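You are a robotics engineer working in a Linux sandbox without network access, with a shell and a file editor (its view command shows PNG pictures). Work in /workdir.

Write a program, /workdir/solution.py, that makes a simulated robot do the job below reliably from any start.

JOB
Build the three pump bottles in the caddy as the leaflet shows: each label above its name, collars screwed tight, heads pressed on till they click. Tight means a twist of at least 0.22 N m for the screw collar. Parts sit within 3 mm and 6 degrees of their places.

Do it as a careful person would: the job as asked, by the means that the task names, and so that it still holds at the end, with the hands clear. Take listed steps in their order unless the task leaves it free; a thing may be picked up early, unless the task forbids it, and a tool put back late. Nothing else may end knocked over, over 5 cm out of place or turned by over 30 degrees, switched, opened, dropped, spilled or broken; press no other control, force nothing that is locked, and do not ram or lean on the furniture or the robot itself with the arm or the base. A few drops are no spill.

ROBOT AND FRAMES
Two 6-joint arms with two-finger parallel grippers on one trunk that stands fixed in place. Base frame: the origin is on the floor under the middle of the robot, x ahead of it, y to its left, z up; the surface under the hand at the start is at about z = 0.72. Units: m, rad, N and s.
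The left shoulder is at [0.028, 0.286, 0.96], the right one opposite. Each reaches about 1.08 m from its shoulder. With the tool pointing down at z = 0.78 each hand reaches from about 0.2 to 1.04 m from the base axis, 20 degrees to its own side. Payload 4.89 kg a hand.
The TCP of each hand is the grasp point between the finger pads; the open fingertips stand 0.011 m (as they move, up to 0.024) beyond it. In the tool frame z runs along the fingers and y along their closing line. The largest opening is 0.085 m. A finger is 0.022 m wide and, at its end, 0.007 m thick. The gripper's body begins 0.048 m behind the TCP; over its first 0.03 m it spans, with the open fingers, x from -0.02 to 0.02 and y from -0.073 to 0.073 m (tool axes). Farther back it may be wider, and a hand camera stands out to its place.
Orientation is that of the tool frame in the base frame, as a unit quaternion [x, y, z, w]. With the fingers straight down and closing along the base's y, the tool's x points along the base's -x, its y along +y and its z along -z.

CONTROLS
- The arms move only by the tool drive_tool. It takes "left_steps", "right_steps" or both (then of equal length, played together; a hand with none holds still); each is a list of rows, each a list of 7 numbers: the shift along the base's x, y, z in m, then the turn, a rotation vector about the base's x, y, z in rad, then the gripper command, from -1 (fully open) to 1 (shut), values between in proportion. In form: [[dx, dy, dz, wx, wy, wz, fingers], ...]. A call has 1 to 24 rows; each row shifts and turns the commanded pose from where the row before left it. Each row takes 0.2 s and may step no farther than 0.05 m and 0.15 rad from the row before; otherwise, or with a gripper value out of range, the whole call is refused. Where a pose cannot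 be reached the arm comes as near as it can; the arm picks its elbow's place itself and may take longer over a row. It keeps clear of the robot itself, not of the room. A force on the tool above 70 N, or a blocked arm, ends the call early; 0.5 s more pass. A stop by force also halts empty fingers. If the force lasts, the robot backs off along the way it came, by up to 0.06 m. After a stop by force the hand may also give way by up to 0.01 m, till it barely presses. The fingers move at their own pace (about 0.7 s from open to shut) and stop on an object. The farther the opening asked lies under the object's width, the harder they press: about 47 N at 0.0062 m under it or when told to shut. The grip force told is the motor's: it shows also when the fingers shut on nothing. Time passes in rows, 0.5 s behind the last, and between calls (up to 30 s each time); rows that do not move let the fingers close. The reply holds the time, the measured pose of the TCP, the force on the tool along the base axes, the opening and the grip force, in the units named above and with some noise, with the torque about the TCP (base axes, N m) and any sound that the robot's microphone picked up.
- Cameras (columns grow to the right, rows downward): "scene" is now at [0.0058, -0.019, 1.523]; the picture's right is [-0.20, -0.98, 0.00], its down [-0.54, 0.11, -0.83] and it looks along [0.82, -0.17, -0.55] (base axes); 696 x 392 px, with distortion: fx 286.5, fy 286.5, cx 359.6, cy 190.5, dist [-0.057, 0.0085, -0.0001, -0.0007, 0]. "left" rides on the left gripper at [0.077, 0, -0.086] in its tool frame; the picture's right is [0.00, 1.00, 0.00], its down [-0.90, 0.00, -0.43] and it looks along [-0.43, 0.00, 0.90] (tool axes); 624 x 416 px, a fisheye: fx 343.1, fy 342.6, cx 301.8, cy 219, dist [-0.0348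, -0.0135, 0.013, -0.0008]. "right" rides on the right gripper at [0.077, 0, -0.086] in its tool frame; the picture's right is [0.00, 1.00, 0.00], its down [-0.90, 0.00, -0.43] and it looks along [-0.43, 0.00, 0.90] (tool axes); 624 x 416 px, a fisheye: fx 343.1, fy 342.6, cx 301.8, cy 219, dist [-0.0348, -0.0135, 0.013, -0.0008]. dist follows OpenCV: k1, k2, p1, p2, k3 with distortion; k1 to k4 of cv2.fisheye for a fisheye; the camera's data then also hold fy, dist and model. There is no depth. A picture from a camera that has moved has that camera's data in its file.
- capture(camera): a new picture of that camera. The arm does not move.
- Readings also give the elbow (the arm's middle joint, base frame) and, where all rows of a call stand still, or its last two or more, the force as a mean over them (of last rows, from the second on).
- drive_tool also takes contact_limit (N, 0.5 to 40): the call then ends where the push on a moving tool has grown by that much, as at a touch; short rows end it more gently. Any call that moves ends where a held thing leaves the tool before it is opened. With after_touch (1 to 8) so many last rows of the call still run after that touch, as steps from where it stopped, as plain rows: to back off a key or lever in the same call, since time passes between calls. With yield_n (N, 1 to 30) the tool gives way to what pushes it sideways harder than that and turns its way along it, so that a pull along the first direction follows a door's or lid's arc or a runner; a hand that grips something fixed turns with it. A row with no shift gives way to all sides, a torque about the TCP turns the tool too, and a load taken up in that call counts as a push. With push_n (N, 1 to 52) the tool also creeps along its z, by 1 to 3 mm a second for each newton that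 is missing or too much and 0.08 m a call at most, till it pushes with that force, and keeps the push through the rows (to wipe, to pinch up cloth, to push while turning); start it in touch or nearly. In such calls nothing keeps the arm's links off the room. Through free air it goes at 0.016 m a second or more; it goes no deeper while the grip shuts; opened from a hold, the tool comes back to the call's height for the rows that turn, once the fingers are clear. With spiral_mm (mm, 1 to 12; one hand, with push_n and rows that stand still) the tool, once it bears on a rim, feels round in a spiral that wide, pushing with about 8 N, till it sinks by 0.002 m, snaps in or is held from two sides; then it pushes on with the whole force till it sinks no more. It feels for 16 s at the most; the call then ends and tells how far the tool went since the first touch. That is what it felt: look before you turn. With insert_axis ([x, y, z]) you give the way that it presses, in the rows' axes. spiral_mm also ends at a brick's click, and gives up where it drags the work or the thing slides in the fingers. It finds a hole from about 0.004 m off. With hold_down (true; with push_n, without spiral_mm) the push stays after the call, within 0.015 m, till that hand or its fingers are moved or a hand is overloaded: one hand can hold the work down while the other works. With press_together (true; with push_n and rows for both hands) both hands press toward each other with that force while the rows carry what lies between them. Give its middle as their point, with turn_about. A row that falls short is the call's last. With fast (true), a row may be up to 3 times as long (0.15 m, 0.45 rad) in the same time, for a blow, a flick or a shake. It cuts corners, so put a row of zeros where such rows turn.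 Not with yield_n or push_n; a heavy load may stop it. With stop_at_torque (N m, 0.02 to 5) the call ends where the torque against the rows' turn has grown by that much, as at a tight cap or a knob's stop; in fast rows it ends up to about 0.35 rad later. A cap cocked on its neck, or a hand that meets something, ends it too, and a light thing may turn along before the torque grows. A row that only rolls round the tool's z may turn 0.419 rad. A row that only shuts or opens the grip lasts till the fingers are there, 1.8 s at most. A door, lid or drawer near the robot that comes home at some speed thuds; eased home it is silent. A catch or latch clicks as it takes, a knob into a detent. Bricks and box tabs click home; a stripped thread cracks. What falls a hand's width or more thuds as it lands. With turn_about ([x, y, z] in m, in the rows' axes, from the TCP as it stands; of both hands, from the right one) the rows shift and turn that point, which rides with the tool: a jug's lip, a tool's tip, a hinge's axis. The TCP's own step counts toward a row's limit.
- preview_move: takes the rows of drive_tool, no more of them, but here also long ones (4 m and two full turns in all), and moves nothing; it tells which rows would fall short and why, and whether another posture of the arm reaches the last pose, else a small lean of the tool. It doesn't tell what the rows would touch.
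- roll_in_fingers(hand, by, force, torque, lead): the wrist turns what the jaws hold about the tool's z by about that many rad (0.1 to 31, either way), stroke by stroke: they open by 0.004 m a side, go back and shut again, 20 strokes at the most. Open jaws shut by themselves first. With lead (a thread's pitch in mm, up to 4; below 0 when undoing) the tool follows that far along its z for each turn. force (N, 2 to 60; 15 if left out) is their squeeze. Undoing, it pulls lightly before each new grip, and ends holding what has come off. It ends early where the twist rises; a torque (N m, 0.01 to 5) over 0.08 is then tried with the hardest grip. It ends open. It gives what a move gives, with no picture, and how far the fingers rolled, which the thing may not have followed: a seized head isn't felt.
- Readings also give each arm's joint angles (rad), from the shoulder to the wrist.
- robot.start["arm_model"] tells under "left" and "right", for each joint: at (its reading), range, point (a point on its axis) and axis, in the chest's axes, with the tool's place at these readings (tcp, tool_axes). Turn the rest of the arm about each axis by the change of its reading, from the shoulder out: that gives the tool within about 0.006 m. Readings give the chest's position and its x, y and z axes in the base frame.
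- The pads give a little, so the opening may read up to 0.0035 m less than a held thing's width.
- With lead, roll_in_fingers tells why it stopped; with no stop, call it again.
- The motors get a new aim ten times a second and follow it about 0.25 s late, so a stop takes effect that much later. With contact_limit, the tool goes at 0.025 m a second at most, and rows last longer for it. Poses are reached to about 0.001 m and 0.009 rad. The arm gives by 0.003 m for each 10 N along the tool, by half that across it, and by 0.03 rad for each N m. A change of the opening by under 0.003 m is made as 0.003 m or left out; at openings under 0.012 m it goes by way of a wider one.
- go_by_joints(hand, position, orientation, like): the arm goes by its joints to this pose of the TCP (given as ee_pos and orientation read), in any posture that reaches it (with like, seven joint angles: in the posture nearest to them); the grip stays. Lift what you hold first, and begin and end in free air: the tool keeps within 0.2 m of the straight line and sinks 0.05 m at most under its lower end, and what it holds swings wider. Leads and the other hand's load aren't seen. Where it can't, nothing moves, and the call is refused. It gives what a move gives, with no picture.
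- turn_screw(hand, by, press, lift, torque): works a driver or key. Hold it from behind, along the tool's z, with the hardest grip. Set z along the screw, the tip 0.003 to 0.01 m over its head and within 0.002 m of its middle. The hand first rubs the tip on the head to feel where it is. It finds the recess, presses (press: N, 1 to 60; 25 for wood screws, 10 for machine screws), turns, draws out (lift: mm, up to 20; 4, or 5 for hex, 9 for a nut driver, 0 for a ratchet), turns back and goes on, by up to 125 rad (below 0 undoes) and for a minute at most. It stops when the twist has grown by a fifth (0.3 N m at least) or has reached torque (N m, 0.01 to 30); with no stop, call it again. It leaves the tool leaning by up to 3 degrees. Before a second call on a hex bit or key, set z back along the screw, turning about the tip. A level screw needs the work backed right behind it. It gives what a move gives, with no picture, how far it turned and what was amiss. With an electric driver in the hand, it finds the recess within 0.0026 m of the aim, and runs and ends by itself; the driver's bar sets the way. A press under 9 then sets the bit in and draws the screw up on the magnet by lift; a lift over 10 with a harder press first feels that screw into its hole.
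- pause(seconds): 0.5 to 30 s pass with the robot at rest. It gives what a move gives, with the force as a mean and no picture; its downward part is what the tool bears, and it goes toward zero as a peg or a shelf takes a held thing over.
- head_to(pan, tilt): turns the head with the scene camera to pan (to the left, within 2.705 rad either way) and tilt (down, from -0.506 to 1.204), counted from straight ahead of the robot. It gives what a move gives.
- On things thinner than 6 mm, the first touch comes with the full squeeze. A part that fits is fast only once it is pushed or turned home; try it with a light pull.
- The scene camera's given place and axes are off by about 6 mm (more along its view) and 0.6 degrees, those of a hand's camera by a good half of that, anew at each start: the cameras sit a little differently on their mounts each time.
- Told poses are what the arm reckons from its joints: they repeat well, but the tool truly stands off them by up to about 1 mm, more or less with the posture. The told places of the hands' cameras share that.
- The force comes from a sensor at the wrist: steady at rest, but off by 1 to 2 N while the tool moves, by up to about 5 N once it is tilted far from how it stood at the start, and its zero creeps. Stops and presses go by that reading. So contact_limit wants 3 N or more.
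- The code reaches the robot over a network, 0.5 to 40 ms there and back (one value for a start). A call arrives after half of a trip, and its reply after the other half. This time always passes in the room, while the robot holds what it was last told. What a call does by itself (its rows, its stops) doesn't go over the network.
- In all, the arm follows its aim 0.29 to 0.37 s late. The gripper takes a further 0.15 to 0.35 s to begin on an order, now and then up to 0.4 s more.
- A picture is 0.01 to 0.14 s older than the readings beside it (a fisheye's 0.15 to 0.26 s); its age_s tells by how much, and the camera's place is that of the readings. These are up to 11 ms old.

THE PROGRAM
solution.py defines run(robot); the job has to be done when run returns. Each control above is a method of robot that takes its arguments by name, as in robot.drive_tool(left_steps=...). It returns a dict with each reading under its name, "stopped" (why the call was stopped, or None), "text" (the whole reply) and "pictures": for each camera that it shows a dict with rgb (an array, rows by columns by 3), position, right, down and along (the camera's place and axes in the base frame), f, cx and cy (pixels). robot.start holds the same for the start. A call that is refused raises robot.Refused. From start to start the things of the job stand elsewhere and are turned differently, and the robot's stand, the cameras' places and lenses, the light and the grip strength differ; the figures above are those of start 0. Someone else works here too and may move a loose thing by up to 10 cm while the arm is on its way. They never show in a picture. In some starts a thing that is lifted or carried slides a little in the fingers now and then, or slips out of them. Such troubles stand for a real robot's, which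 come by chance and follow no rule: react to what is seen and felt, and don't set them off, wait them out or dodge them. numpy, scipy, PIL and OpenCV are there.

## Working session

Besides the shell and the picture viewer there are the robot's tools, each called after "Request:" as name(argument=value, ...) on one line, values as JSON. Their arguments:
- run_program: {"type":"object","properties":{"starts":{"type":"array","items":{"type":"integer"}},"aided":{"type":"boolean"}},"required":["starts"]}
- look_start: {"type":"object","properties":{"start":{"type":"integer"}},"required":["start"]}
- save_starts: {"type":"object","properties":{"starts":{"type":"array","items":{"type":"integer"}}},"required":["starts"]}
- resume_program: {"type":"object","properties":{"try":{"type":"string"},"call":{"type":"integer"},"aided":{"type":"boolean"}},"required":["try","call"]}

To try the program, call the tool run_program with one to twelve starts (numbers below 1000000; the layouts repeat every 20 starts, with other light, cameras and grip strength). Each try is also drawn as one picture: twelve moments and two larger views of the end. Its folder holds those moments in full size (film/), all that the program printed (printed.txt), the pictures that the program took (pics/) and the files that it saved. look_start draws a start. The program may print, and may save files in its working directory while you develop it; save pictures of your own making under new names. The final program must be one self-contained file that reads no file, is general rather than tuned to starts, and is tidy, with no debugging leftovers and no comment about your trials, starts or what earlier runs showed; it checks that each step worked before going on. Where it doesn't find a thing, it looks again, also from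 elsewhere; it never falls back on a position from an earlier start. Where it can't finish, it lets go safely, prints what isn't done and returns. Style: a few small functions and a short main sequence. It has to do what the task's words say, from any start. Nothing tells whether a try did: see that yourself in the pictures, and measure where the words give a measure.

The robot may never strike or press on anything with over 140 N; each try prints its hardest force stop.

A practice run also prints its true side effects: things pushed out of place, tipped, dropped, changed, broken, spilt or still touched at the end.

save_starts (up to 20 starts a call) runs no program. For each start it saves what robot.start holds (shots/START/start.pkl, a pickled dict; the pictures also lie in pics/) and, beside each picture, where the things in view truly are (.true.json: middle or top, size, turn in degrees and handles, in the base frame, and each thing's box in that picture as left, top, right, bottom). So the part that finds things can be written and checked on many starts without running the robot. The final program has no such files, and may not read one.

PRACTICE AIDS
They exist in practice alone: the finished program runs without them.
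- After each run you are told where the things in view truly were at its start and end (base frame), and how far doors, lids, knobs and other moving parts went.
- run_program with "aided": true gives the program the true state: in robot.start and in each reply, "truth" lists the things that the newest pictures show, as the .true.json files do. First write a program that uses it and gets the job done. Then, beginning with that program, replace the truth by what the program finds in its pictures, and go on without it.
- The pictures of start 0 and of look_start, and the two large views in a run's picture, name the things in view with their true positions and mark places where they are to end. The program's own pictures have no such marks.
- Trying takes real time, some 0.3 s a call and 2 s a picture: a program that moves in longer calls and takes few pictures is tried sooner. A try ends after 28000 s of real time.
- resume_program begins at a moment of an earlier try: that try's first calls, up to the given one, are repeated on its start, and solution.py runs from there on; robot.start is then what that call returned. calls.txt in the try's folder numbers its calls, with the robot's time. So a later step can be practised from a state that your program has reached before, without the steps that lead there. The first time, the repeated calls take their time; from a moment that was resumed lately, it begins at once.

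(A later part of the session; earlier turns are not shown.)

```bash
cd /workdir; cat solution.py; ls runs | tail; grep -n STEP runs/029_start114/ev.txt | head -80
```

```text
def run(robot):
    T = robot.capture(camera='left')['truth']
    print([(t['name'], t['centre'], t['yaw'], t.get('tilt')) for t in T if 'centre' in t and abs(t['centre'][1] - 0.044) < 0.02])
029_start116
029_start117
029_start118
029_start119
029_start120
029_start121
029_start122
029_start123
030_start114
031_start114
1:STEP 0 get_ready []
47:STEP 42 bring [0, 'teal bottle']
90:STEP 79 bring [1, 'purple bottle']
132:STEP 116 bring [2, 'orange bottle']
171:STEP 151 bring [0, 'pump']
218:STEP 189 bring [1, 'pump']
265:STEP 228 bring [2, 'pump']
309:STEP 265 bring [0, 'collar']
366:STEP 312 tighten [0]
442:STEP 386 bring [1, 'collar']
483:STEP 422 tighten [1]
607:STEP 544 bring [2, 'collar']
647:STEP 580 tighten [2]
727:STEP 658 bring [0, 'head']
773:STEP 697 press [0]
786:STEP 709 point_spout [0]
792:STEP 713 bring [1, 'head']
837:STEP 752 press [1]
851:STEP 765 point_spout [1]
857:STEP 769 bring [2, 'head']
903:STEP 810 press [2]
917:STEP 823 point_spout [2]
```

```bash
cd /workdir; cat dev/act.py
```

```text
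# ---------------------------------------------------------------- hands

DOWN = pose(turn=(0, np.pi, 0))
WIDE = 0.085
SLACK = 0.011           # how much wider than a part the fingers open
SKY = TABLE + 0.19      # nothing of the job stands this high
TIGHT = 0.35            # N m; the job asks for at least 0.22
LEANS = (0, 0.25, 0.45, 0.65, 0.8, 0.88, 0.96)


@cache
def body(opening):
    return Kind('hand', gripper(opening).blocks + [CAMERA])


def rows_between(start, goal, stride, swing=0.14, laps=0):
    """Even steps from one pose to another, which never wind the wrist through a half turn."""
    a, b = (np.r_[T[:3, 3], yaw_of(T), turn_of(spin(-yaw_of(T)) @ T)] for T in (start, goal))
    a[3] += 2 * np.pi * laps
    count = 1 + int(max(norm((b - a)[:3]) / stride, (abs(b[3] - a[3]) + norm((b - a)[4:])) / swing))
    path = [pose(x[:3]) @ spin(x[3]) @ pose(turn=x[4:]) for x in np.linspace(a, b, count + 1)]
    return [[*(q - p)[:3, 3], *turn_of(q @ inv(p))] for p, q in pairwise(path)]


def lowest(T, load=None):
    """The height of the lowest point of a hand in this pose and of its load."""
    return min(apply(T, shell)[:, 2].min() for shell in (body(0).shell, *([load.shell] if load else [])))


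def raised(T, load=None):
    return up(max(0, SKY - lowest(T, load))) @ T


class Hand:
    """One arm with its gripper and its camera."""

    def __init__(self, robot, name):
        self.robot, self.name, self.reply = robot, name, robot.start
        self.side = 1 if name == 'left' else -1
        self.home = pose((0.5, 0.44 * self.side, TABLE + 0.3))
        self.mount, self.fingers = np.eye(4), WIDE
        self.load = None      # the part in the fingers, in the hand's frame
        self.way = None       # how that part was taken
        self.outlet = None    # the pose through which the hand has to leave
        self.other = None

    def reading(self, key):
        return self.reply[f'{self.name}_{key}']

    @property
    def pose(self):
        return pose(self.reading('ee_pos'), Rotation.from_quat(self.reading('orientation')).as_rotvec()) @ DOWN

    def wrist(self, T):
        """The middles of the wrist's joints when the hand has this pose."""
        middle = apply(T, 0.242 * UP)
        x, y = middle[:2] - (0.06, 0.42 * self.side)
        bearing = np.arctan2(y, x) + self.side * np.arcsin(0.134 / max(np.hypot(x, y), 0.134))
        outward = apply(spin(bearing), [0, self.side, 0])
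        back = 0.1 * self.side * unit(np.cross(T[:3, 2], outward))
        return middle + np.array([0 * back, back, back + 0.064 * outward, back + 0.128 * outward])

    def steps(self, rows):
        return {self.name + '_steps': [[*map(float, row), 1 - 2 * self.fingers / WIDE] for row in rows]}

    def rows_to(self, goal, stride, swing=0.14):
        joints = self.reading('joint angles')
        laps = round((self.side * (joints[6] - joints[0]) - yaw_of(self.pose)) / (2 * np.pi))
        return rows_between(self.pose, goal, stride, swing, laps)

    def reaches(self, *goals):
        """Whether the arm gets through these poses with some reach to spare."""
        self.other.park()
        goals = [pose((0.02, 0, 0)) @ goal for goal in goals]
        rows = self.rows_to(goals[0], 1, 1.5) + [row for a, b in pairwise(goals) for row in rows_between(a, b, 1, 1.5)]
        return 'fall short' not in self.robot.preview_move(**self.steps(rows))['text']

    def drive(self, rows, **options):
        """Play the rows. Tells whether a touch ended them."""
        for first in range(0, len(rows), 24):
            self.reply = self.robot.drive_tool(**self.steps(rows[first:first + 24]), **options)
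            if self.reply['stopped'] and 'as much as was asked' not in self.reply['stopped']:
                raise Trouble(self.reply['stopped'])
            if self.reply['stopped']:
                return True
        return False

    def rest(self, seconds):
        self.reply = self.robot.pause(seconds=seconds)

    def turn(self, angle):
        self.drive(rows_between(np.eye(4), spin(angle), 1, 0.035))

    def push(self, force):
        """Push along the fingers with this force. Tells whether a snap was heard."""
        self.drive([np.zeros(6)] * 10, push_n=force)
        return 'snap' in self.reply['text']

    def move(self, goal, within=0.8 * MM):
        for _ in range(3):
            if norm((goal - self.pose)[:3, 3]) > within or norm(turn_of(goal @ inv(self.pose))) > 0.012:
                self.drive(self.rows_to(goal, 0.04))
        if norm((goal - self.pose)[:3, 3]) > within + 2 * MM or norm(turn_of(goal @ inv(self.pose))) > 0.03:
            raise Trouble(f'the {self.name} hand falls short of its goal')

    def feel(self, goal, force=6, stride=4 * MM):
        """Go slowly to the goal, or till something is touched. Tells whether it was."""
        return self.drive(self.rows_to(goal, stride), contact_limit=force)

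    def rise(self):
        if self.outlet is not None and self.outlet[2, 3] > self.pose[2, 3] + 2 * MM:
            self.drive(self.rows_to(self.outlet, 0.025))
        self.outlet = None
        if raised(self.pose, self.load)[2, 3] > self.pose[2, 3] + 2 * MM:
            self.drive(self.rows_to(raised(self.pose, self.load), 0.025))

    def park(self):
        self.rise()
        self.move(self.home, 5 * MM)

    def travel(self, goal):
        """Go over the top of everything to the goal, or to above it where it lies lower."""
        self.other.park()
        self.rise()
        self.move(raised(goal, self.load), 2 * MM)

    def approach(self, goal):
        """Go slowly to a goal in free air."""
        if norm((goal - self.pose)[:3, 3]) > 3 * MM and self.feel(goal, stride=5 * MM):
            raise Trouble(f'something is in the way of the {self.name} hand')

    def descend(self, goal):
        self.move(up(max(0, self.pose[2, 3] - goal[2, 3])) @ goal, 1.5 * MM)
        self.approach(goal)

    def enter(self, outlet):
        self.travel(outlet)
        self.approach(outlet)
        self.outlet = outlet

    def set_fingers(self, opening):
        self.fingers = min(opening, WIDE)
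        self.drive([np.zeros(6)])

    def clasp(self, narrowest, widest):
        self.set_fingers(0)
        if not narrowest - 4 * MM < self.reading('opening') < widest + 4 * MM:
            raise Trouble(f'the {self.name} hand has not closed on its part')

    def release(self):
        self.load = None
        self.set_fingers(self.reading('opening') + SLACK)

    def let_go(self):
        """Put back what the hand still holds, and lift it clear."""
        self.rest(1)
        if self.load and self.reading('opening') > 3 * MM:
            self.enter(self.way.outlet)
            self.feel(up(-3 * MM) @ self.way.grip)
        if self.fingers == 0:
            self.release()
        self.rise()

    def look(self):
        self.rest(0.5)
        picture = self.robot.capture(camera=self.name)['pictures'][self.name]
        return View(picture, Thing(gripper(self.reading('opening')), self.pose), self.mount)

    def look_at(self, point, distance, yaw=0, leaning=0):
        """A view of a point from this distance, from the side asked for if the arm reaches there."""
        back = pose(distance * np.array([-0.31, 0, 0.95]) - CAMERA.frame[:3, 3])
        for side, more in product((yaw, 0), LEANS[:4]):
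            goal = pose(point) @ spin(side) @ lean(leaning + more) @ back
            if self.reaches(raised(goal)):
                self.rise()
                self.fingers = WIDE
                self.travel(goal)
                return self.look()
        raise Trouble(f'the {self.name} hand cannot look there')

    def see_load(self, view, others):
        """Where the held part is now: it may have slid or turned in the fingers."""
        kind, part = self.load.kind, Thing(self.load.kind, self.pose @ self.load.pose)
        if kind is HEAD:
            guesses = part.swivelled(0.6, 0.04)
        else:
            guesses = part.swivelled(0.09 if tilt_of(self.way.part.pose) > 0.1 else 0, 0.02, self.pose[:3, 1])
        slide, doubt = (30, 9) if kind in BOTTLES else (8, 2)
        shifts = -grid(span(2, 1), span(2.1, 0.7), np.arange(-6, slide)) @ part.pose[:3, :3].T
        fit = track(view, guesses, others, shifts, (1, 1, doubt, 0.01, 0.02, 0.3))
        if fit.quality < FAINT:
            raise Trouble(f'the {kind.name} is not seen in the fingers')
        return fit


# ---------------------------------------------------------------- the table

CADDY_LOOKOUTS = ((0.7, 0), (0.7, 0.1), (0.7, -0.15), (0.8, -0.05), (0.62, 0.02), (0.62, -0.15))
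LOOKOUTS = (    # spots to look at, ahead of the caddy and to one side of it, and the hand's yaw and lean
    (0.06, 0.24, 0, 0), (0.11, 0.22, 0, 0.45), (-0.1, 0.14, 0, 0), (0.14, 0.06, 0, 0), (0.06, 0.24, 1.2, 0.1),
    (0.06, 0.16, -1.2, 0.1), (-0.02, 0.42, 0, 0), (-0.1, -0.16, 0, 0), (0.08, -0.22, 0, 0))


def in_turn(choices, first):
    return choices[first % len(choices):] + choices[:first % len(choices)]


class Bench:
    """What is known of the things on the table."""

    def __init__(self, robot):
        self.robot, self.hands = robot, [Hand(robot, 'left'), Hand(robot, 'right')]
        self.hands[0].other, self.hands[1].other = self.hands[::-1]
        self.caddy, self.backdrop, self.order = None, None, BOTTLES
        self.built = [[], [], []]                # the kinds that are home in each pocket
        self.play = [np.eye(4)] * 3              # how each bottle stands within its pocket
        self.loose = []

    def place(self, slot, height=0):
        return self.caddy.pose @ pose((0, POCKETS[slot] * MM, height)) @ self.play[slot]

    def stack(self, slot):
        return [Thing(kind, self.place(slot, kind.seat)) for kind in self.built[slot]]

    def fixed(self):
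        return [self.caddy] + [thing for slot in range(3) for thing in self.stack(slot)]

    def around(self, part):
        """All known things but this part."""
        same = [thing for thing in self.loose if thing.kind is part.kind and norm(thing.middle - part.middle) < 0.02]
        return [self.backdrop, *self.fixed(), *(thing for thing in self.loose if thing not in same)]

    def hands_for(self, point):
        """The hands, the handier one first: near the caddy the one that is there already."""
        if norm((point - self.caddy.middle)[:2]) < 0.1:
            return sorted(self.hands, key=lambda hand: norm(hand.pose[:2, 3] - point[:2]))
        return self.hands if point[1] > self.caddy.middle[1] else self.hands[::-1]

    def look_at(self, point, *how):
        return self.hands_for(point)[0].look_at(point, *how)

    def find_caddy(self, attempt):
        caddy = Thing(joined(self.fixed()).kind if self.caddy else CADDY, up(TABLE))
        for x, y in in_turn(CADDY_LOOKOUTS, attempt):
            fits = search(self.hands[y < 0].look_at((x, y, TABLE), 0.44), [caddy.swivelled(0.55, 0.05)], [])
            if fits:
                self.caddy = Thing(CADDY, upright(fits[0].pose, TABLE))
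                return
        raise Trouble('the caddy is not seen')

    def locate(self, view, slot, others):
        """Fit the caddy with all that is in it anew, and then the bottle in one pocket."""
        fit = track(view, [joined(self.fixed())], others, shifts_within(6), (3, 3, 0.5, 0.002, 0.002, 0.03))
        if fit.quality < FAINT:
            raise Trouble('the caddy is not where it was')
        self.caddy = Thing(CADDY, upright(fit.pose, TABLE))
        if self.built[slot]:
            others = [*others, self.caddy, *(thing for other in {0, 1, 2} - {slot} for thing in self.stack(other))]
            bottle = track(view, [joined(self.stack(slot))], others, shifts_within(3), (2, 2, 0.3, 0.002, 0.002, 0.05))
            self.settle(slot, bottle)

    def settle(self, slot, bottle):
        if bottle.quality < FAINT:
            raise Trouble('a bottle is not in its pocket any more')
        self.play[slot] = self.play[slot] @ inv(self.place(slot)) @ upright(bottle.pose, TABLE)

    def survey(self, side, lookout, wanted=None):
        """Take stock of the loose things on one side of the caddy. The wanted kind may also have fallen over."""
        x, y, yaw, leaning = lookout
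        spot = apply(self.caddy.pose, [x, side * y, 0])
        view = self.look_at(spot, 0.42, side * yaw, leaning)
        unseen = [thing for thing in self.loose if thing.kind is RACK or norm((thing.middle - spot)[:2]) > 0.2]
        self.loose = []
        for kind in (RACK, *BOTTLES, COLLAR, PUMP, HEAD):
            count = (1 if kind in (RACK, *BOTTLES) else 3) - sum(kind in kinds for kinds in self.built)
            rests = [Thing(RACK, up(TABLE)).swivelled(0.55, 0.05)] if kind is RACK else resting(kind)
            others = [self.backdrop, *self.fixed(), *self.loose]
            fits = search(view, rests[:1], others) if count else []
            if kind is wanted and len(fits) < count:
                fits += search(view, rests, others)
            self.loose = [thing for thing in self.loose if not view.outdone(thing, fits)]
            fits = [fit for fit in fits if not view.outdone(fit, self.loose)]
            fits += [replace(thing, quality=0) for thing in unseen if thing.kind is kind]
            self.loose += distinct(fits, 20 * MM)[:count]

    def examine(self, part, reach, yaw=0, leaning=0.3):
        """How a loose part rests, seen from close by; for a standing bottle from the side that shows its label."""
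        others = self.around(part)
        for side in (yaw, 1.4, -1.4, 2.6):
            view = self.look_at(part.middle, 0.22, side, leaning)
            seen = identify(view, part.middle, resting(part.kind), others, reach)
            if not view.misses_label(seen):
                return seen if seen.quality > 0.4 else None

    def find(self, kind, attempt):
        """The loose parts of this kind, one by one, looked for from ever other places."""
        side = -1 if kind in (PUMP, HEAD) else 1
        for lookout in in_turn(LOOKOUTS, attempt // 2):
            self.survey(side, lookout, kind)
            for part in in_turn([thing for thing in self.loose if thing.kind is kind] or [None], attempt // 2):
                seen = part and self.examine(part, 8, side * lookout[2], max(lookout[3], 0.3))
                if seen:
                    yield seen

    def inspect(self, slot, kind, height, attempt=0):
        """The part of this kind that stands at this height over a pocket, if it is there."""
        part = Thing(kind, self.place(slot, height))
        view = self.look_at(part.middle, 0.2, (0, 0.3, -0.3)[attempt % 3], 0.4)
        self.locate(view, slot, [part])
        swivel = 3.2 if kind is HEAD else 0 if kind.round else 0.07
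        guesses = Thing(kind, self.place(slot, height)).swivelled(swivel, 0.06)
        fit = track(view, guesses, self.fixed(), shifts_within(2, 8), (1, 1, 5, 0.02, 0.02, 0.3))
        if fit.quality > FAINT:
            return fit.moved(turn=QUARTER * UP) if view.misses_label(fit) else fit
< truncated lines 317-371 >
...idth between them."""
    holds = apply(part.pose, grid([0], [0], part.kind.holds))
    floor = max(holds[0, 2] - 13 * MM, part.shell[:, 2].min() + 0.5 * MM)
    turns, leans = span(3.2, np.pi / 12)[1:], np.union1d(LEANS, np.negative(LEANS))
    for hold, turn, leaning in product(holds if part.lies else holds[:1], turns, leans):
        pads = pose((*hold[:2], floor + (2 + 7 * np.cos(leaning) + 11 * abs(np.sin(leaning))) * MM))
        grip = pads @ spin(heading_of(part.pose) + turn) @ lean(leaning) @ up(0.016)
        x, y, z = apply(inv(grip), part.shell).T
        inset = np.minimum(11 * MM - np.abs(x), z + 23 * MM)
        between, held = y[inset > -1.5 * MM], y[inset > 2 * MM]
        if len(held) and np.ptp(between) < min(np.ptp(held) + 1.5 * MM, WIDE - SLACK):
            yield grip @ pose((0, (between.min() + between.max()) / 2, 0)), np.ptp(between)


def ways_aside(part, grip, width, square):
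    """Ways to stand a gripped part up, to turn it on its side or just to get it into the open."""
    kind, tilt, leaning = part.kind, tilt_of(part.pose), lean_of(grip)
    righting = (tilt if tilt < 2.2 else QUARTER) * -np.sign(leaning)
    for swing in (0, righting) if square and kind is not PUMP else (0,):
        way = Way(part, grip, width, lean(leaning + swing))
        rest = Thing(kind, way.aside @ way.load.pose)
        fall = rest.middle[2] - lowest(way.aside, way.load)
        way.cost = 10 + abs(leaning) + 2 * (not square) + (leaning + swing < -0.1)
        way.cost += 10 * tilt_of(rest.pose) + 200 * fall
        helps = tilt_of(rest.pose) < tilt - 0.3 if swing else part.lies or kind is not PUMP
        if helps and abs(leaning + swing) < 0.97:
            yield way


def ways(part):
    """Ways to take a part straight to its place, and dearer ones to set it aside first."""
    kind = part.kind
    for grip, width in grips(part):
        held = inv(part.pose) @ grip
        if kind not in (COLLAR, HEAD) and (abs(held[2, 1]) > 0.35 or width > kind.width + 3 * MM):
            continue    # the fingers would swing it round
        square = abs(width / kind.width - 1) < 0.15 and abs(held[2, 1]) < 0.13
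        askew = 0 if kind.round else abs(yaw_of(held))
        if square and tilt_of(held) < 0.85 and askew < 0.55 and (kind is PUMP or not part.lies):
            yield Way(part, grip, width, cost=abs(lean_of(held) - kind.leaning) + (lean_of(held) < -0.1) + 0.5 * askew)
        yield from ways_aside(part, grip, width, square)


def ends(bench, way, slot, things):
    """Poses of the hand that set its part down: at its place, or else on free table in front of the caddy."""
    kind, side = way.part.kind, way.hand.side
    if way.aside is None:
        yield bench.place(slot, kind.landing) @ spin(-yaw_of(inv(way.load.pose)) * kind.round) @ inv(way.load.pose)
        return
    rest = Thing(kind, way.aside @ way.load.pose)
    sideways = side * QUARTER * rest.lies - heading_of(rest.pose)
    for y, yaw in product((0.08, 0.2, -0.05), (0, 0.8, -0.8, 1.6, -1.6)):
        spot = bench.caddy.pose @ pose((-0.14, side * y, 0)) @ spin(yaw + sideways)
        end = spot @ pose((*-rest.middle[:2], -lowest(way.aside, way.load))) @ way.aside
        if fits_between(apply(end, way.load.shell), things, 0.025):
            yield end


def plan(bench, part, slot):
    """The plainest way to move a part for which a hand has room and reach."""
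    def cost(option):
        rank, way = option
        return 3 * rank + way.cost + 0.25 * abs(yaw_of(way.grip))

    things, seated = bench.around(part), part.middle[2] > TABLE + 0.058
    for rank, way in sorted(product((0, 1), ways(part)), key=cost):
        hand = way.hand = bench.hands_for(part.middle)[rank]
        backward = up(0.09 / max(abs(np.sin(lean_of(way.grip))), 0.53))
        way.outlet = up(0.17) @ way.grip if seated else way.grip @ backward
        path = [way.grip, way.outlet, raised(way.outlet, way.load)]
        if not (has_room(hand, way.width, path, [part, *things])
                and (seated or fits_between(swept(way.load.shell, path), things, -3 * MM))
                and hand.reaches(path[2], *path)):
            continue
        for way.end in ends(bench, way, slot, things):
            if (has_room(hand, way.width, [way.end, raised(way.end)], things)
                    and hand.reaches(path[2], raised(way.end, way.load), way.end)):
                return way


# ---------------------------------------------------------------- steps

def hover(bench, way):
    """Bring the open hand near a part and look at it once more: it may also be resting on its other end."""
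    way.hand.fingers = way.width + SLACK
    way.hand.enter(way.outlet)
    way.hand.approach(way.over(way.part, 0.06))
    view, others = way.hand.look(), bench.around(way.part)
    part = relocate(view, way.part, others, 6)
    if part.quality < FAINT:
        raise Trouble(f'the {part.kind.name} is not where it was')
    if part.kind in (COLLAR, HEAD):
        flipped = relocate(view, way.part.moved(turn=np.pi * way.part.pose[:3, 0]), others, 6)
        if view.merit(flipped, others) > view.merit(part, others) + 0.05:
            return flipped
    return part


def pick(bench, way, part):
    """Bring the fingers down round the part and close them on it."""
    hand, kind = way.hand, part.kind
    hand.move(way.over(part, 0.06))
    blocked = hand.feel(way.over(part, 0), stride=5 * MM)
    closer = relocate(hand.look(), part, bench.around(part), 4)
    part = closer if closer.quality > FAINT else part
    shortfall = (hand.pose - way.over(part, 0))[:3, 3] @ unit((way.outlet - way.grip)[:3, 3])
    if shortfall > 8 * MM:
        raise Trouble(f'the fingers do not get down round the {kind.name}')
    hand.move(way.over(part, shortfall + blocked * MM))
    hand.clasp(way.width if way.aside is None else min(way.width, kind.width) - 2 * MM, way.width)
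    held = inv(hand.pose) @ part.pose
    hand.load = Thing(kind, held @ spin(yaw_of(inv(held)) * kind.round))
    hand.outlet = hand.pose @ inv(way.grip) @ way.outlet
    hand.way = replace(way, grip=hand.pose, outlet=hand.outlet)
    bench.loose = [thing for thing in bench.loose if thing in bench.around(part)]


def set_aside(bench, hand):
    """Set the held part down on the table, and see how it has come to rest."""
    hand.travel(hand.way.end)
    hand.feel(up(-8 * MM) @ hand.way.end, 4)
    part = Thing(hand.load.kind, hand.pose @ hand.load.pose)
    hand.release()
    return bench.examine(part.moved(UP * (TABLE - part.shell[:, 2].min())), 24)


def fetch(bench, parts, slot):
    """Take one of the parts in a grip that suits its place. One that rests awkwardly is first set aside better."""
    for part in parts:
        for _ in range(6):
            way = part and plan(bench, part, slot)
            if not way:
                break
            part = hover(bench, way)
            if tilt_of(inv(way.part.pose) @ part.pose) < 1:
                pick(bench, way, part)
                if way.aside is None:
                    return way.hand
                part = set_aside(bench, way.hand)
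    raise Trouble('no such part is seen that a hand could take')


def aim(bench, hand, slot):
    """From one look: the hand's pose that would set the foot of its load on the table under its place."""
    view = hand.look()
    part = hand.see_load(view, bench.fixed())
    bench.locate(view, slot, [part])
    return bench.place(slot) @ inv(part.pose) @ hand.pose


def put(bench, hand, slot):
    """Lower the held part till it rests at its place."""
    kind = hand.load.kind
    hand.travel(bench.place(slot) @ inv(hand.load.pose))
    base = aim(bench, hand, slot)
    for _ in range(3):
        hand.descend(up(kind.entry + 0.01) @ base)
        for _ in range(3):
            base = aim(bench, hand, slot)
            miss = inv(hand.pose) @ up(kind.entry + 0.01) @ base
            hand.move(hand.pose @ miss)
            if norm(miss[:3, 3]) < 1.5 * MM and norm(turn_of(miss)) < 0.03:
                break
        for _ in range(3):
            hand.feel(up(kind.landing - 6 * MM) @ base, *((3, 2 * MM) if kind is HEAD else ()))
            if hand.pose[2, 3] < base[2, 3] + kind.landing + 3.5 * MM:
                return
        base = aim(bench, hand, slot)
        if hand.pose[2, 3] < base[2, 3] + kind.landing + 3.5 * MM:
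            return
        hand.drive(hand.rows_to(up(base[2, 3] + kind.entry + 0.01 - hand.pose[2, 3]) @ hand.pose, 0.01))
    raise Trouble(f'the {kind.name} does not go into its place')


def bring(bench, slot, kind, attempt):
    """Fetch a part and set it on its place. One that is there already but sits badly is set anew."""
    seen = bench.inspect(slot, kind, kind.landing, attempt) if attempt else None
    if not bench.sits(slot, seen, kind.landing):
        hand = fetch(bench, [seen] if seen else bench.find(kind, attempt), slot)
        put(bench, hand, slot)
        if kind is HEAD:
            hand.feel(up(-0.022) @ hand.pose, 28, 1 * MM)
        hand.release()
        seen = bench.inspect(slot, kind, kind.landing)
    if not bench.sits(slot, seen, kind.landing):
        raise Trouble(f'the {kind.name} does not sit at its place')
    if kind in BOTTLES:
        bench.settle(slot, seen)


def stand_over(bench, slot, part):
    """Bring a hand that reaches there upright over a pocket, its fingers open for the topmost part."""
    for hand in bench.hands_for(part.middle):
        if hand.reaches(raised(bench.place(slot))):
            hand.fingers = part.kind.width + SLACK
            hand.travel(bench.place(slot))
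            bench.locate(hand.look(), slot, [part])
            return hand
    raise Trouble('neither hand reaches over the pocket')


def bears(hand, torque):
    """Whether the wrist goes on bearing this torque at rest: a collar creeps on for a while, and the torque sinks."""
    for seconds in (1, 3, 10):
        if hand.reading('moment')[2] < torque:
            return False
        hand.rest(seconds)
    return hand.reading('moment')[2] >= torque


def twist(hand):
    """Grip the collar and turn it clockwise in small steps till it is tight."""
    hand.rest(1)
    tight = hand.reading('moment')[2] + TIGHT
    hand.clasp(COLLAR.width, COLLAR.width)
    for _ in range(100):
        hand.turn(-0.016)
        if bears(hand, tight):
            hand.turn(0.06)    # back to the middle of the bottle's play in its pocket
            return
    raise Trouble('the collar is still loose')


def tighten(bench, slot, attempt):
    """Run the collar down its thread with a light grip, then twist it tight."""
    hand = stand_over(bench, slot, Thing(COLLAR, bench.place(slot, COLLAR.landing)))
    hand.descend(bench.place(slot, COLLAR.landing + 0.025))
    hand.reply = bench.robot.roll_in_fingers(hand=hand.name, by=22, force=7, torque=0.08, lead=3)
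    hand.move(bench.place(slot, COLLAR.seat + 0.026))
    twist(hand)
    hand.release()
    if not bench.sits(slot, bench.inspect(slot, COLLAR, COLLAR.seat, attempt), COLLAR.seat):
        raise Trouble('the collar is not screwed down')


def press(bench, slot, attempt):
    """Press the head with the shut fingertips, ever harder, till it clicks or proves to be home already."""
    hand = stand_over(bench, slot, Thing(HEAD, bench.place(slot, HEAD.landing)))
    home = bench.place(slot, HEAD.seat + 0.0427)    # here the fingertips lie on a head that is home
    hand.set_fingers(0)
    hand.descend(up(0.013) @ home)
    if not hand.feel(up(-5 * MM) @ home, 5, 3 * MM):
        raise Trouble('no head is felt on the pump')
    clicked = any(hand.push(force) for force in (22, 38, 50))
    if not clicked and hand.pose[2, 3] > home[2, 3] + 1.5 * MM:
        raise Trouble('the head has not clicked')
    hand.move(up(0.02) @ home, 2 * MM)


def point_spout(bench, slot, attempt):
    """Check that the head is home, and turn it on its stem till its spout points to the front."""
    for _ in range(5):
        seen = bench.inspect(slot, HEAD, HEAD.seat, attempt)
        if not bench.sits(slot, seen, HEAD.seat):
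            raise Trouble('the head is not home')
        askew = yaw_of(inv(bench.caddy.pose) @ seen.pose)
        if abs(askew) < 0.06:
            return
        hand = stand_over(bench, slot, seen)
        across = askew - np.pi * round(askew / np.pi)
        start = upright(bench.place(slot, HEAD.seat + 0.026)) @ spin(across - yaw_of(bench.play[slot]))
        end = start @ spin(-np.clip(askew, -1.2, 1.2))
        hand.descend(start)
        hand.clasp(HEAD.width, HEAD.width)
        hand.drive(hand.rows_to(end @ spin(-0.06 * np.sign(askew)), 1, 0.03))    # past the bottle's play in its pocket
        hand.move(end)
        hand.release()
    raise Trouble('the spout does not point to the front')


def get_ready(bench, attempt):
    """Find the caddy, calibrate both cameras on it, read its strips and take stock of the pump board."""
    bench.find_caddy(attempt)
    for hand in bench.hands:
        top = apply(bench.caddy.pose, [0, 0.03 * hand.side, 0.045])
        hand.mount = np.eye(4)
        views = [hand.look_at(top, 0.29, yaw * hand.side) for yaw in (1.5, -1.5, 0)]
        views.append(hand.look_at(top, 0.22, 0, 0.65))
        hand.mount, caddy = calibrate(views, bench.caddy)
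        bench.caddy = Thing(CADDY, upright(caddy.pose, TABLE))
    bench.order, bench.backdrop = bottle_order(views[-1], caddy), Thing(BACKDROP, bench.caddy.pose)
    bench.survey(-1, LOOKOUTS[0])


def persist(bench, step, *arguments):
    """Do a step; after trouble let go, find the caddy again and try anew."""
    for attempt in range(TRIES):
        try:
            if attempt:
                bench.let_go()
            if attempt > 1 and step is not get_ready:
                bench.find_caddy(attempt - 2)
            return step(bench, *arguments, attempt)
        except (Trouble, ValueError, bench.robot.Refused) as trouble:
            print(f'{step.__name__}: {trouble}')
    raise Trouble(f'gave up after {TRIES} tries')


def add(bench, kinds, *finishing):
    """Add one part to each pocket, from left to right."""
    for slot, kind in enumerate(kinds):
        persist(bench, bring, slot, kind)
        for step in finishing:
            persist(bench, step, slot)
        bench.built[slot].append(kind)


def build(bench):
    persist(bench, get_ready)
    add(bench, bench.order)
    add(bench, [PUMP] * 3)
    add(bench, [COLLAR] * 3, tighten)
    add(bench, [HEAD] * 3, press, point_spout)


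def report(bench):
    for bottle, built in zip(bench.order, bench.built):
        missing = [kind.name for kind in (bottle, PUMP, COLLAR, HEAD)[len(built):]]
        print(f'{bottle.name}:', 'not done: ' + ', '.join(missing) if missing else 'built')


def run(robot):
    bench = Bench(robot)
    for stage in (lambda: build(bench), bench.let_go, *(hand.park for hand in bench.hands)):
        try:
            stage()
        except (Trouble, robot.Refused) as trouble:
            print(trouble)
    report(bench)
```

```bash
cd /workdir; sed -n 430,612p runs/029_start114/ev.txt | cut -c1-200
```

```text
376 692.7 twist/turn/drive l 1 [0.7364, 0.0439, 0.8592] 0.0347 [-0.1, 0.9, -0.2] 0.64 
377 694.3 REST 1 0.53 0.0 False
378 697.8 REST 3 0.43 0.0 False
379 708.4 REST 10 0.38 0.0 False
380 709.4 twist/turn/drive l 2 [0.7364, 0.0439, 0.8592] 0.0347 [-0.3, 1.2, -0.2] 0.02 
381 710.7 release/set_fingers/drive l 1 [0.7364, 0.0439, 0.8592] 0.0456 [-0.4, 1.1, -0.4] 0.02 
383 712.0 look_at/rise/drive l 3 [0.7359, 0.0441, 0.9339] 0.0456 [-0.6, 1.0, -0.5] 0.0 
384 713.8 travel/move/drive l 6 [0.7096, 0.0442, 0.9432] 0.0851 [0.2, 0.8, 0.4] -0.02 
386 PIC 62 tighten/inspect/look_at/look_at
      fit 62 track locate caddy [733.2 -29.1 719.8] yaw -2.4 tilt 0.0 q 0.60  0.3s
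      fit 62 track locate teal bottle [736.4  44.7 731.9] yaw -2.4 tilt 0.0 q 0.69  0.1s
      fit 62 track inspect collar [736.4  44.7 833. ] yaw -2.3 tilt 0.4 q 0.69  0.0s
STEP 386 bring [1, 'collar']
388 717.1 travel/move/drive l 5 [0.7501, 0.2086, 1.0332] 0.0851 [-0.2, 0.5, -0.7] 0.02 
390 PIC 63 fetch/find/survey/look_at/look_at
      fit 63 search survey collar [710.8 153.6 722.6] yaw 0.1 tilt 0.0 q 0.82  0.2s
      fit 63 search survey collar [711.1 279.3 722.7] yaw 0.1 tilt 0.1 q 0.82  0.2s
392 726.9 travel/move/drive l 4 [0.6829, 0.1535, 0.9368] 0.0851 [-0.2, 1.3, 0.7] -0.02 
394 PIC 64 fetch/find/examine/look_at/look_at
      fit 64 identify examine collar [711.1 154.7 726.9] yaw 0.0 tilt 0.1 q 0.75  0.6s
PLAN 396 collar [711. 155. 736.] tilt 0 left yaw 0 lean 0.00 w 33.9 z 752.4 cost 0.0 0s []
397 730.0 travel/move/drive l 3 [0.7112, 0.1541, 0.9336] 0.0451 [-0.2, 0.8, -0.5] 0.03 
398 731.3 approach/feel/drive l 3 [0.7113, 0.1552, 0.9217] 0.0451 [-0.2, 0.9, -0.1] 0.02 
399 736.4 approach/feel/drive l 22 [0.7114, 0.1552, 0.8121] 0.0451 [0.0, 1.0, 0.2] 0.03 
401 PIC 65 bring/fetch/hover
      fit 65 relocate hover collar [710.4 154.9 727.8] yaw 0.1 tilt 0.0 q 0.65  0.1s
      fit 65 relocate hover collar [710.8 154.9 744.7] yaw 0.1 tilt 176.6 q 0.49  0.0s
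402 738.5 pick/move/drive l 1 [0.7105, 0.1545, 0.8129] 0.0451 [0.3, 1.3, -0.4] 0.03 
403 741.5 pick/feel/drive l 12 [0.7103, 0.1541, 0.7527] 0.0451 [-0.2, 1.4, 0.0] 0.02 
405 PIC 66 bring/fetch/pick
      fit 66 relocate pick collar [710.2 155.2 728.8] yaw 0.1 tilt 0.0 q 0.57  0.1s
406 743.6 pick/move/drive l 1 [0.7101, 0.1552, 0.7531] 0.0451 [-0.1, 0.9, -0.4] 0.02 
407 745.5 clasp/set_fingers/drive l 1 [0.7101, 0.1551, 0.7532] 0.0347 [0.1, 0.8, -0.2] 0.03 
408 747.6 travel/rise/drive l 7 [0.7099, 0.1563, 0.9234] 0.0347 [0.2, 1.1, -1.0] 0.02 
409 748.4 travel/rise/drive l 1 [0.71, 0.1566, 0.9341] 0.0347 [0.1, 1.1, -0.6] 0.0 
410 750.1 travel/move/drive l 5 [0.733, -0.0307, 0.9342] 0.0347 [0.1, 1.3, -0.3] 0.01 
412 PIC 67 bring/put/aim
      fit 67 track see_load collar [733.  -29.4 910.2] yaw -1.7 tilt 0.3 q 0.58  0.0s
      fit 67 track locate caddy [733.7 -29.4 719.9] yaw -2.3 tilt 0.0 q 0.61  0.4s
      fit 67 track locate purple bottle [733.6 -30.1 732. ] yaw -1.9 tilt 0.0 q 0.71  0.1s
413 753.2 approach/feel/drive l 4 [0.7339, -0.0308, 0.9171] 0.0347 [-0.2, 1.0, -0.4] 0.04 
415 PIC 68 bring/put/aim
      fit 68 track see_load collar [733.6 -29.9 893.3] yaw -1.8 tilt 0.4 q 0.60  0.0s
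      fit 68 track locate caddy [733.7 -29.2 719.8] yaw -2.3 tilt 0.0 q 0.60  0.4s
      fit 68 track locate purple bottle [733.4 -30.  732. ] yaw -1.9 tilt 0.0 q 0.66  0.1s
416 758.7 put/feel/drive l 15 [0.7338, -0.0304, 0.8644] 0.0347 [0.5, 1.0, 0.5] 0.0 ['stopped in row 15 (left hand): the force on the tool changed by as much as was asked; the commanded pose now l']
417 760.0 release/set_fingers/drive l 1 [0.7338, -0.0304, 0.8644] 0.0456 [0.1, 0.8, 0.0] 0.02 
419 761.2 look_at/rise/drive l 3 [0.7341, -0.0305, 0.9342] 0.0456 [0.0, 1.3, -0.8] 0.02 
420 762.7 travel/move/drive l 4 [0.706, -0.0305, 0.9507] 0.0851 [0.1, 1.1, 0.5] -0.04 
422 PIC 69 bring/inspect/look_at/look_at
      fit 69 track locate caddy [733.9 -29.1 719.9] yaw -2.3 tilt 0.0 q 0.60  0.4s
      fit 69 track locate purple bottle [734.4 -30.3 731.9] yaw -2.5 tilt 0.0 q 0.71  0.1s
      fit 69 track inspect collar [734.3 -30.2 840.5] yaw -2.4 tilt 0.4 q 0.75  0.0s
STEP 422 tighten [1]
424 765.8 travel/move/drive l 4 [0.7345, -0.0305, 0.9334] 0.0451 [-0.3, 1.4, 0.0] 0.02 
426 PIC 70 tighten/stand_over
      fit 70 track locate caddy [734.  -29.3 719.9] yaw -2.4 tilt 0.0 q 0.62  0.4s
      fit 70 track locate purple bottle [734.5 -30.5 732. ] yaw -2.3 tilt 0.0 q 0.70  0.1s
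427 770.9 approach/feel/drive l 14 [0.7347, -0.0304, 0.8658] 0.0451 [0.2, 1.3, -0.1] 0.05 
428 847.6 tighten l 0 [0.7338, -0.0304, 0.8593] 0.0525 [-0.3, 1.1, -0.6] 0.0 ['fingers rolled: 15.673', 'strokes: 8', 'stopped: the twist at the wrist rose to the torque asked for']
429 849.3 tighten/move/drive l 2 [0.7348, -0.0302, 0.8592] 0.0451 [0.1, 1.1, -0.7] 0.01 
430 850.8 REST 1 0.02 -0.01 False
431 852.7 clasp/set_fingers/drive l 1 [0.7348, -0.0302, 0.8593] 0.0347 [-0.1, 0.9, -0.2] 0.02 
432 853.5 twist/turn/drive l 1 [0.7348, -0.0302, 0.8593] 0.0347 [-0.2, 1.4, -0.5] 0.05 
433 854.4 twist/turn/drive l 1 [0.7348, -0.0302, 0.8593] 0.0347 [-0.1, 1.3, -0.4] 0.02 
434 855.2 twist/turn/drive l 1 [0.7348, -0.0302, 0.8593] 0.0347 [-0.1, 1.2, -0.4] 0.04 
435 856.1 twist/turn/drive l 1 [0.7348, -0.0303, 0.8593] 0.0347 [-0.3, 1.2, -0.5] 0.02 
436 857.0 twist/turn/drive l 1 [0.7348, -0.0303, 0.8593] 0.0347 [-0.1, 1.1, -0.6] 0.24 
437 857.8 twist/turn/drive l 1 [0.7349, -0.0303, 0.8593] 0.0347 [-0.1, 0.9, -0.7] 0.35 
438 858.7 twist/turn/drive l 1 [0.7349, -0.0303, 0.8593] 0.0347 [0.3, 0.8, -0.4] 0.35 
439 859.5 twist/turn/drive l 1 [0.7349, -0.0303, 0.8593] 0.0347 [0.1, 1.2, -0.8] 0.4 
440 861.1 REST 1 0.26 -0.01 False
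441 861.9 twist/turn/drive l 1 [0.7349, -0.0303, 0.8593] 0.0347 [-0.2, 1.0, -0.6] 0.39 
442 863.5 REST 1 0.28 -0.01 False
443 864.3 twist/turn/drive l 1 [0.7349, -0.0303, 0.8593] 0.0347 [-0.2, 1.0, -0.8] 0.45 
444 865.9 REST 1 0.32 0.0 False
445 866.7 twist/turn/drive l 1 [0.7349, -0.0303, 0.8593] 0.0347 [0.2, 0.7, -1.0] 0.53 
446 868.3 REST 1 0.36 -0.01 False
447 869.1 twist/turn/drive l 1 [0.7349, -0.0303, 0.8593] 0.0347 [0.1, 0.9, -0.7] 0.57 
448 870.7 REST 1 0.39 -0.01 False
449 874.2 REST 3 0.28 0.0 False
450 875.1 twist/turn/drive l 1 [0.7349, -0.0303, 0.8593] 0.0347 [0.2, 0.8, -0.7] 0.49 
451 876.6 REST 1 0.41 0.0 False
452 880.1 REST 3 0.3 -0.01 False
453 881.0 twist/turn/drive l 1 [0.7349, -0.0304, 0.8593] 0.0347 [0.2, 0.7, -0.6] 0.6 
454 882.5 REST 1 0.44 -0.01 False
455 886.1 REST 3 0.3 -0.01 False
456 886.9 twist/turn/drive l 1 [0.7349, -0.0304, 0.8593] 0.0347 [0.0, 0.8, -1.0] 0.5 
457 888.5 REST 1 0.42 -0.01 False
458 892.0 REST 3 0.31 -0.01 False
459 892.9 twist/turn/drive l 1 [0.7349, -0.0304, 0.8593] 0.0347 [0.3, 0.9, -0.9] 0.6 
460 894.4 REST 1 0.43 -0.01 False
461 897.9 REST 3 0.32 -0.02 False
462 898.8 twist/turn/drive l 1 [0.7349, -0.0304, 0.8593] 0.0347 [0.2, 0.7, -0.8] 0.59 
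463 900.3 REST 1 0.42 -0.02 False
464 903.9 REST 3 0.34 -0.02 False
465 904.7 twist/turn/drive l 1 [0.7346, -0.0304, 0.8593] 0.0347 [0.8, 1.0, -0.5] 0.54 
466 906.3 REST 1 0.42 0.0 False
467 909.8 REST 3 0.32 -0.01 False
468 910.7 twist/turn/drive l 1 [0.7347, -0.0304, 0.8593] 0.0347 [0.2, 0.7, -0.8] 0.5 
469 912.2 REST 1 0.44 0.0 False
470 915.7 REST 3 0.33 -0.01 False
471 916.6 twist/turn/drive l 1 [0.7348, -0.0304, 0.8593] 0.0347 [0.3, 0.7, -0.8] 0.56 
472 918.1 REST 1 0.45 0.0 False
473 921.7 REST 3 0.34 -0.01 False
474 922.5 twist/turn/drive l 1 [0.7348, -0.0305, 0.8593] 0.0347 [0.1, 0.6, -0.8] 0.53 
475 924.1 REST 1 0.42 -0.01 False
476 927.6 REST 3 0.34 -0.01 False
477 928.5 twist/turn/drive l 1 [0.7349, -0.0305, 0.8593] 0.0347 [-0.2, 0.9, -0.8] 0.55 
478 930.0 REST 1 0.45 -0.01 False
479 933.5 REST 3 0.36 -0.01 False
480 934.4 twist/turn/drive l 1 [0.7349, -0.0305, 0.8593] 0.0347 [-0.1, 0.4, -0.9] 0.51 
481 935.9 REST 1 0.42 0.0 False
482 939.5 REST 3 0.36 -0.01 False
483 940.3 twist/turn/drive l 1 [0.7349, -0.0305, 0.8593] 0.0347 [0.0, 0.6, -1.1] 0.52 
484 941.9 REST 1 0.44 -0.01 False
485 945.4 REST 3 0.36 -0.02 False
486 946.3 twist/turn/drive l 1 [0.7349, -0.0306, 0.8593] 0.0347 [-0.1, 0.5, -1.0] 0.53 
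487 947.8 REST 1 0.44 -0.01 False
488 951.3 REST 3 0.38 -0.01 False
489 961.9 REST 10 0.33 -0.01 False
490 962.7 twist/turn/drive l 1 [0.7349, -0.0306, 0.8593] 0.0347 [0.0, 0.7, -1.0] 0.51 
491 964.3 REST 1 0.44 -0.01 False
492 967.8 REST 3 0.37 -0.01 False
493 978.4 REST 10 0.32 0.0 False
494 979.2 twist/turn/drive l 1 [0.7349, -0.0306, 0.8593] 0.0347 [-0.3, 0.7, -0.9] 0.47 
495 980.8 REST 1 0.41 0.0 False
496 984.3 REST 3 0.37 0.0 False
497 994.8 REST 10 0.32 0.0 False
498 995.7 twist/turn/drive l 1 [0.7347, -0.0306, 0.8593] 0.0347 [0.2, 0.6, -0.4] 0.45 
499 997.2 REST 1 0.4 -0.01 False
500 1000.8 REST 3 0.37 0.0 False
501 1011.3 REST 10 0.31 0.0 False
502 1012.1 twist/turn/drive l 1 [0.7347, -0.0306, 0.8593] 0.0347 [-0.1, 0.5, -0.9] 0.44 
503 1013.7 REST 1 0.4 -0.01 False
504 1017.2 REST 3 0.37 -0.01 False
505 1027.8 REST 10 0.32 -0.01 False
506 1028.6 twist/turn/drive l 1 [0.7347, -0.0306, 0.8592] 0.0347 [0.0, 1.0, -0.8] 0.41 
507 1030.2 REST 1 0.38 0.0 False
508 1033.7 REST 3 0.36 0.0 False
509 1034.6 twist/turn/drive l 1 [0.7347, -0.0306, 0.8592] 0.0347 [0.1, 1.0, -0.9] 0.38 
510 1036.1 REST 1 0.37 -0.01 False
511 1039.6 REST 3 0.35 0.0 False
512 1040.5 twist/turn/drive l 1 [0.7348, -0.0306, 0.8592] 0.0347 [0.1, 1.0, -1.0] 0.38 
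513 1042.0 REST 1 0.36 -0.01 False
514 1042.9 twist/turn/drive l 1 [0.7348, -0.0306, 0.8593] 0.0344 [-0.1, 1.3, -0.8] 0.36 
515 1043.8 twist/turn/drive l 1 [0.7348, -0.0307, 0.8593] 0.0344 [0.1, 1.2, -1.0] 0.3 
516 1044.6 twist/turn/drive l 1 [0.7348, -0.0307, 0.8593] 0.0344 [0.0, 0.9, -1.3] 0.21 
517 1045.5 twist/turn/drive l 1 [0.7348, -0.0307, 0.8593] 0.0344 [0.0, 1.2, -0.8] 0.19 
518 1046.3 twist/turn/drive l 1 [0.7347, -0.0307, 0.8596] 0.0339 [0.3, 1.0, -0.7] 0.3 
519 1047.2 twist/turn/drive l 1 [0.7347, -0.0307, 0.8596] 0.0339 [0.0, 0.9, -1.0] 0.38 
520 1048.7 REST 1 0.37 -0.01 False
521 1052.2 REST 3 0.34 -0.01 False
522 1053.1 twist/turn/drive l 1 [0.7347, -0.0307, 0.8596] 0.0339 [0.3, 1.0, -1.0] 0.44 
523 1054.7 REST 1 0.4 -0.01 False
524 1058.2 REST 3 0.38 -0.01 False
525 1068.7 REST 10 0.32 0.0 False
526 1069.6 twist/turn/drive l 1 [0.7347, -0.0307, 0.8596] 0.0339 [0.2, 0.9, -1.0] 0.5 
527 1071.1 REST 1 0.44 0.0 False
528 1074.7 REST 3 0.4 0.0 False
529 1085.2 REST 10 0.35 0.0 False
530 1086.1 twist/turn/drive l 1 [0.7347, -0.0307, 0.8596] 0.0336 [0.3, 0.8, -0.9] 0.57 
531 1087.6 REST 1 0.48 -0.01 False
532 1091.1 REST 3 0.42 0.0 False
533 1101.7 REST 10 0.36 0.0 False
534 1102.5 twist/turn/drive l 1 [0.7347, -0.0308, 0.8596] 0.0336 [0.1, 0.6, -0.8] 0.54 
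535 1104.1 REST 1 0.48 0.0 False
536 1107.6 REST 3 0.41 0.01 False
537 1118.1 REST 10 0.37 0.0 False
538 1119.2 twist/turn/drive l 2 [0.7348, -0.0305, 0.8597] 0.0336 [0.1, 1.2, -1.3] 0.0 
539 1120.5 release/set_fingers/drive l 1 [0.7348, -0.0305, 0.8597] 0.0448 [0.2, 0.8, -1.5] 0.0 
541 1121.8 look_at/rise/drive l 3 [0.7339, -0.0302, 0.9334] 0.0448 [0.1, 0.8, -1.4] 0.0 
542 1124.0 travel/move/drive l 8 [0.7083, -0.0303, 0.9438] 0.0848 [0.7, 0.9, 0.0] -0.02 
544 PIC 71 tighten/inspect/look_at/look_at
      fit 71 track locate caddy [733.5 -29.  719.8] yaw -2.7 tilt 0.0 q 0.59  0.3s
      fit 71 track locate purple bottle [733.7 -28.5 731.9] yaw -3.2 tilt 0.0 q 0.71  0.1s
      fit 71 track inspect collar [733.6 -28.3 833.2] yaw -3.1 tilt 0.6 q 0.78  0.0s
STEP 544 bring [2, 'collar']
546 1127.9 travel/move/drive l 7 [0.7506, 0.2085, 1.0332] 0.0848 [0.3, 0.8, -1.3] 0.01 
548 PIC 72 fetch/find/survey/look_at/look_at
      fit 72 search survey collar [711.1 279.4 722.6] yaw 0.1 tilt 0.1 q 0.79  0.1s
550 1137.8 travel/move/drive l 4 [0.6825, 0.2793, 0.9366] 0.0848 [0.7, 0.9, 0.3] 0.0 
552 PIC 73 fetch/find/examine/look_at/look_at
```

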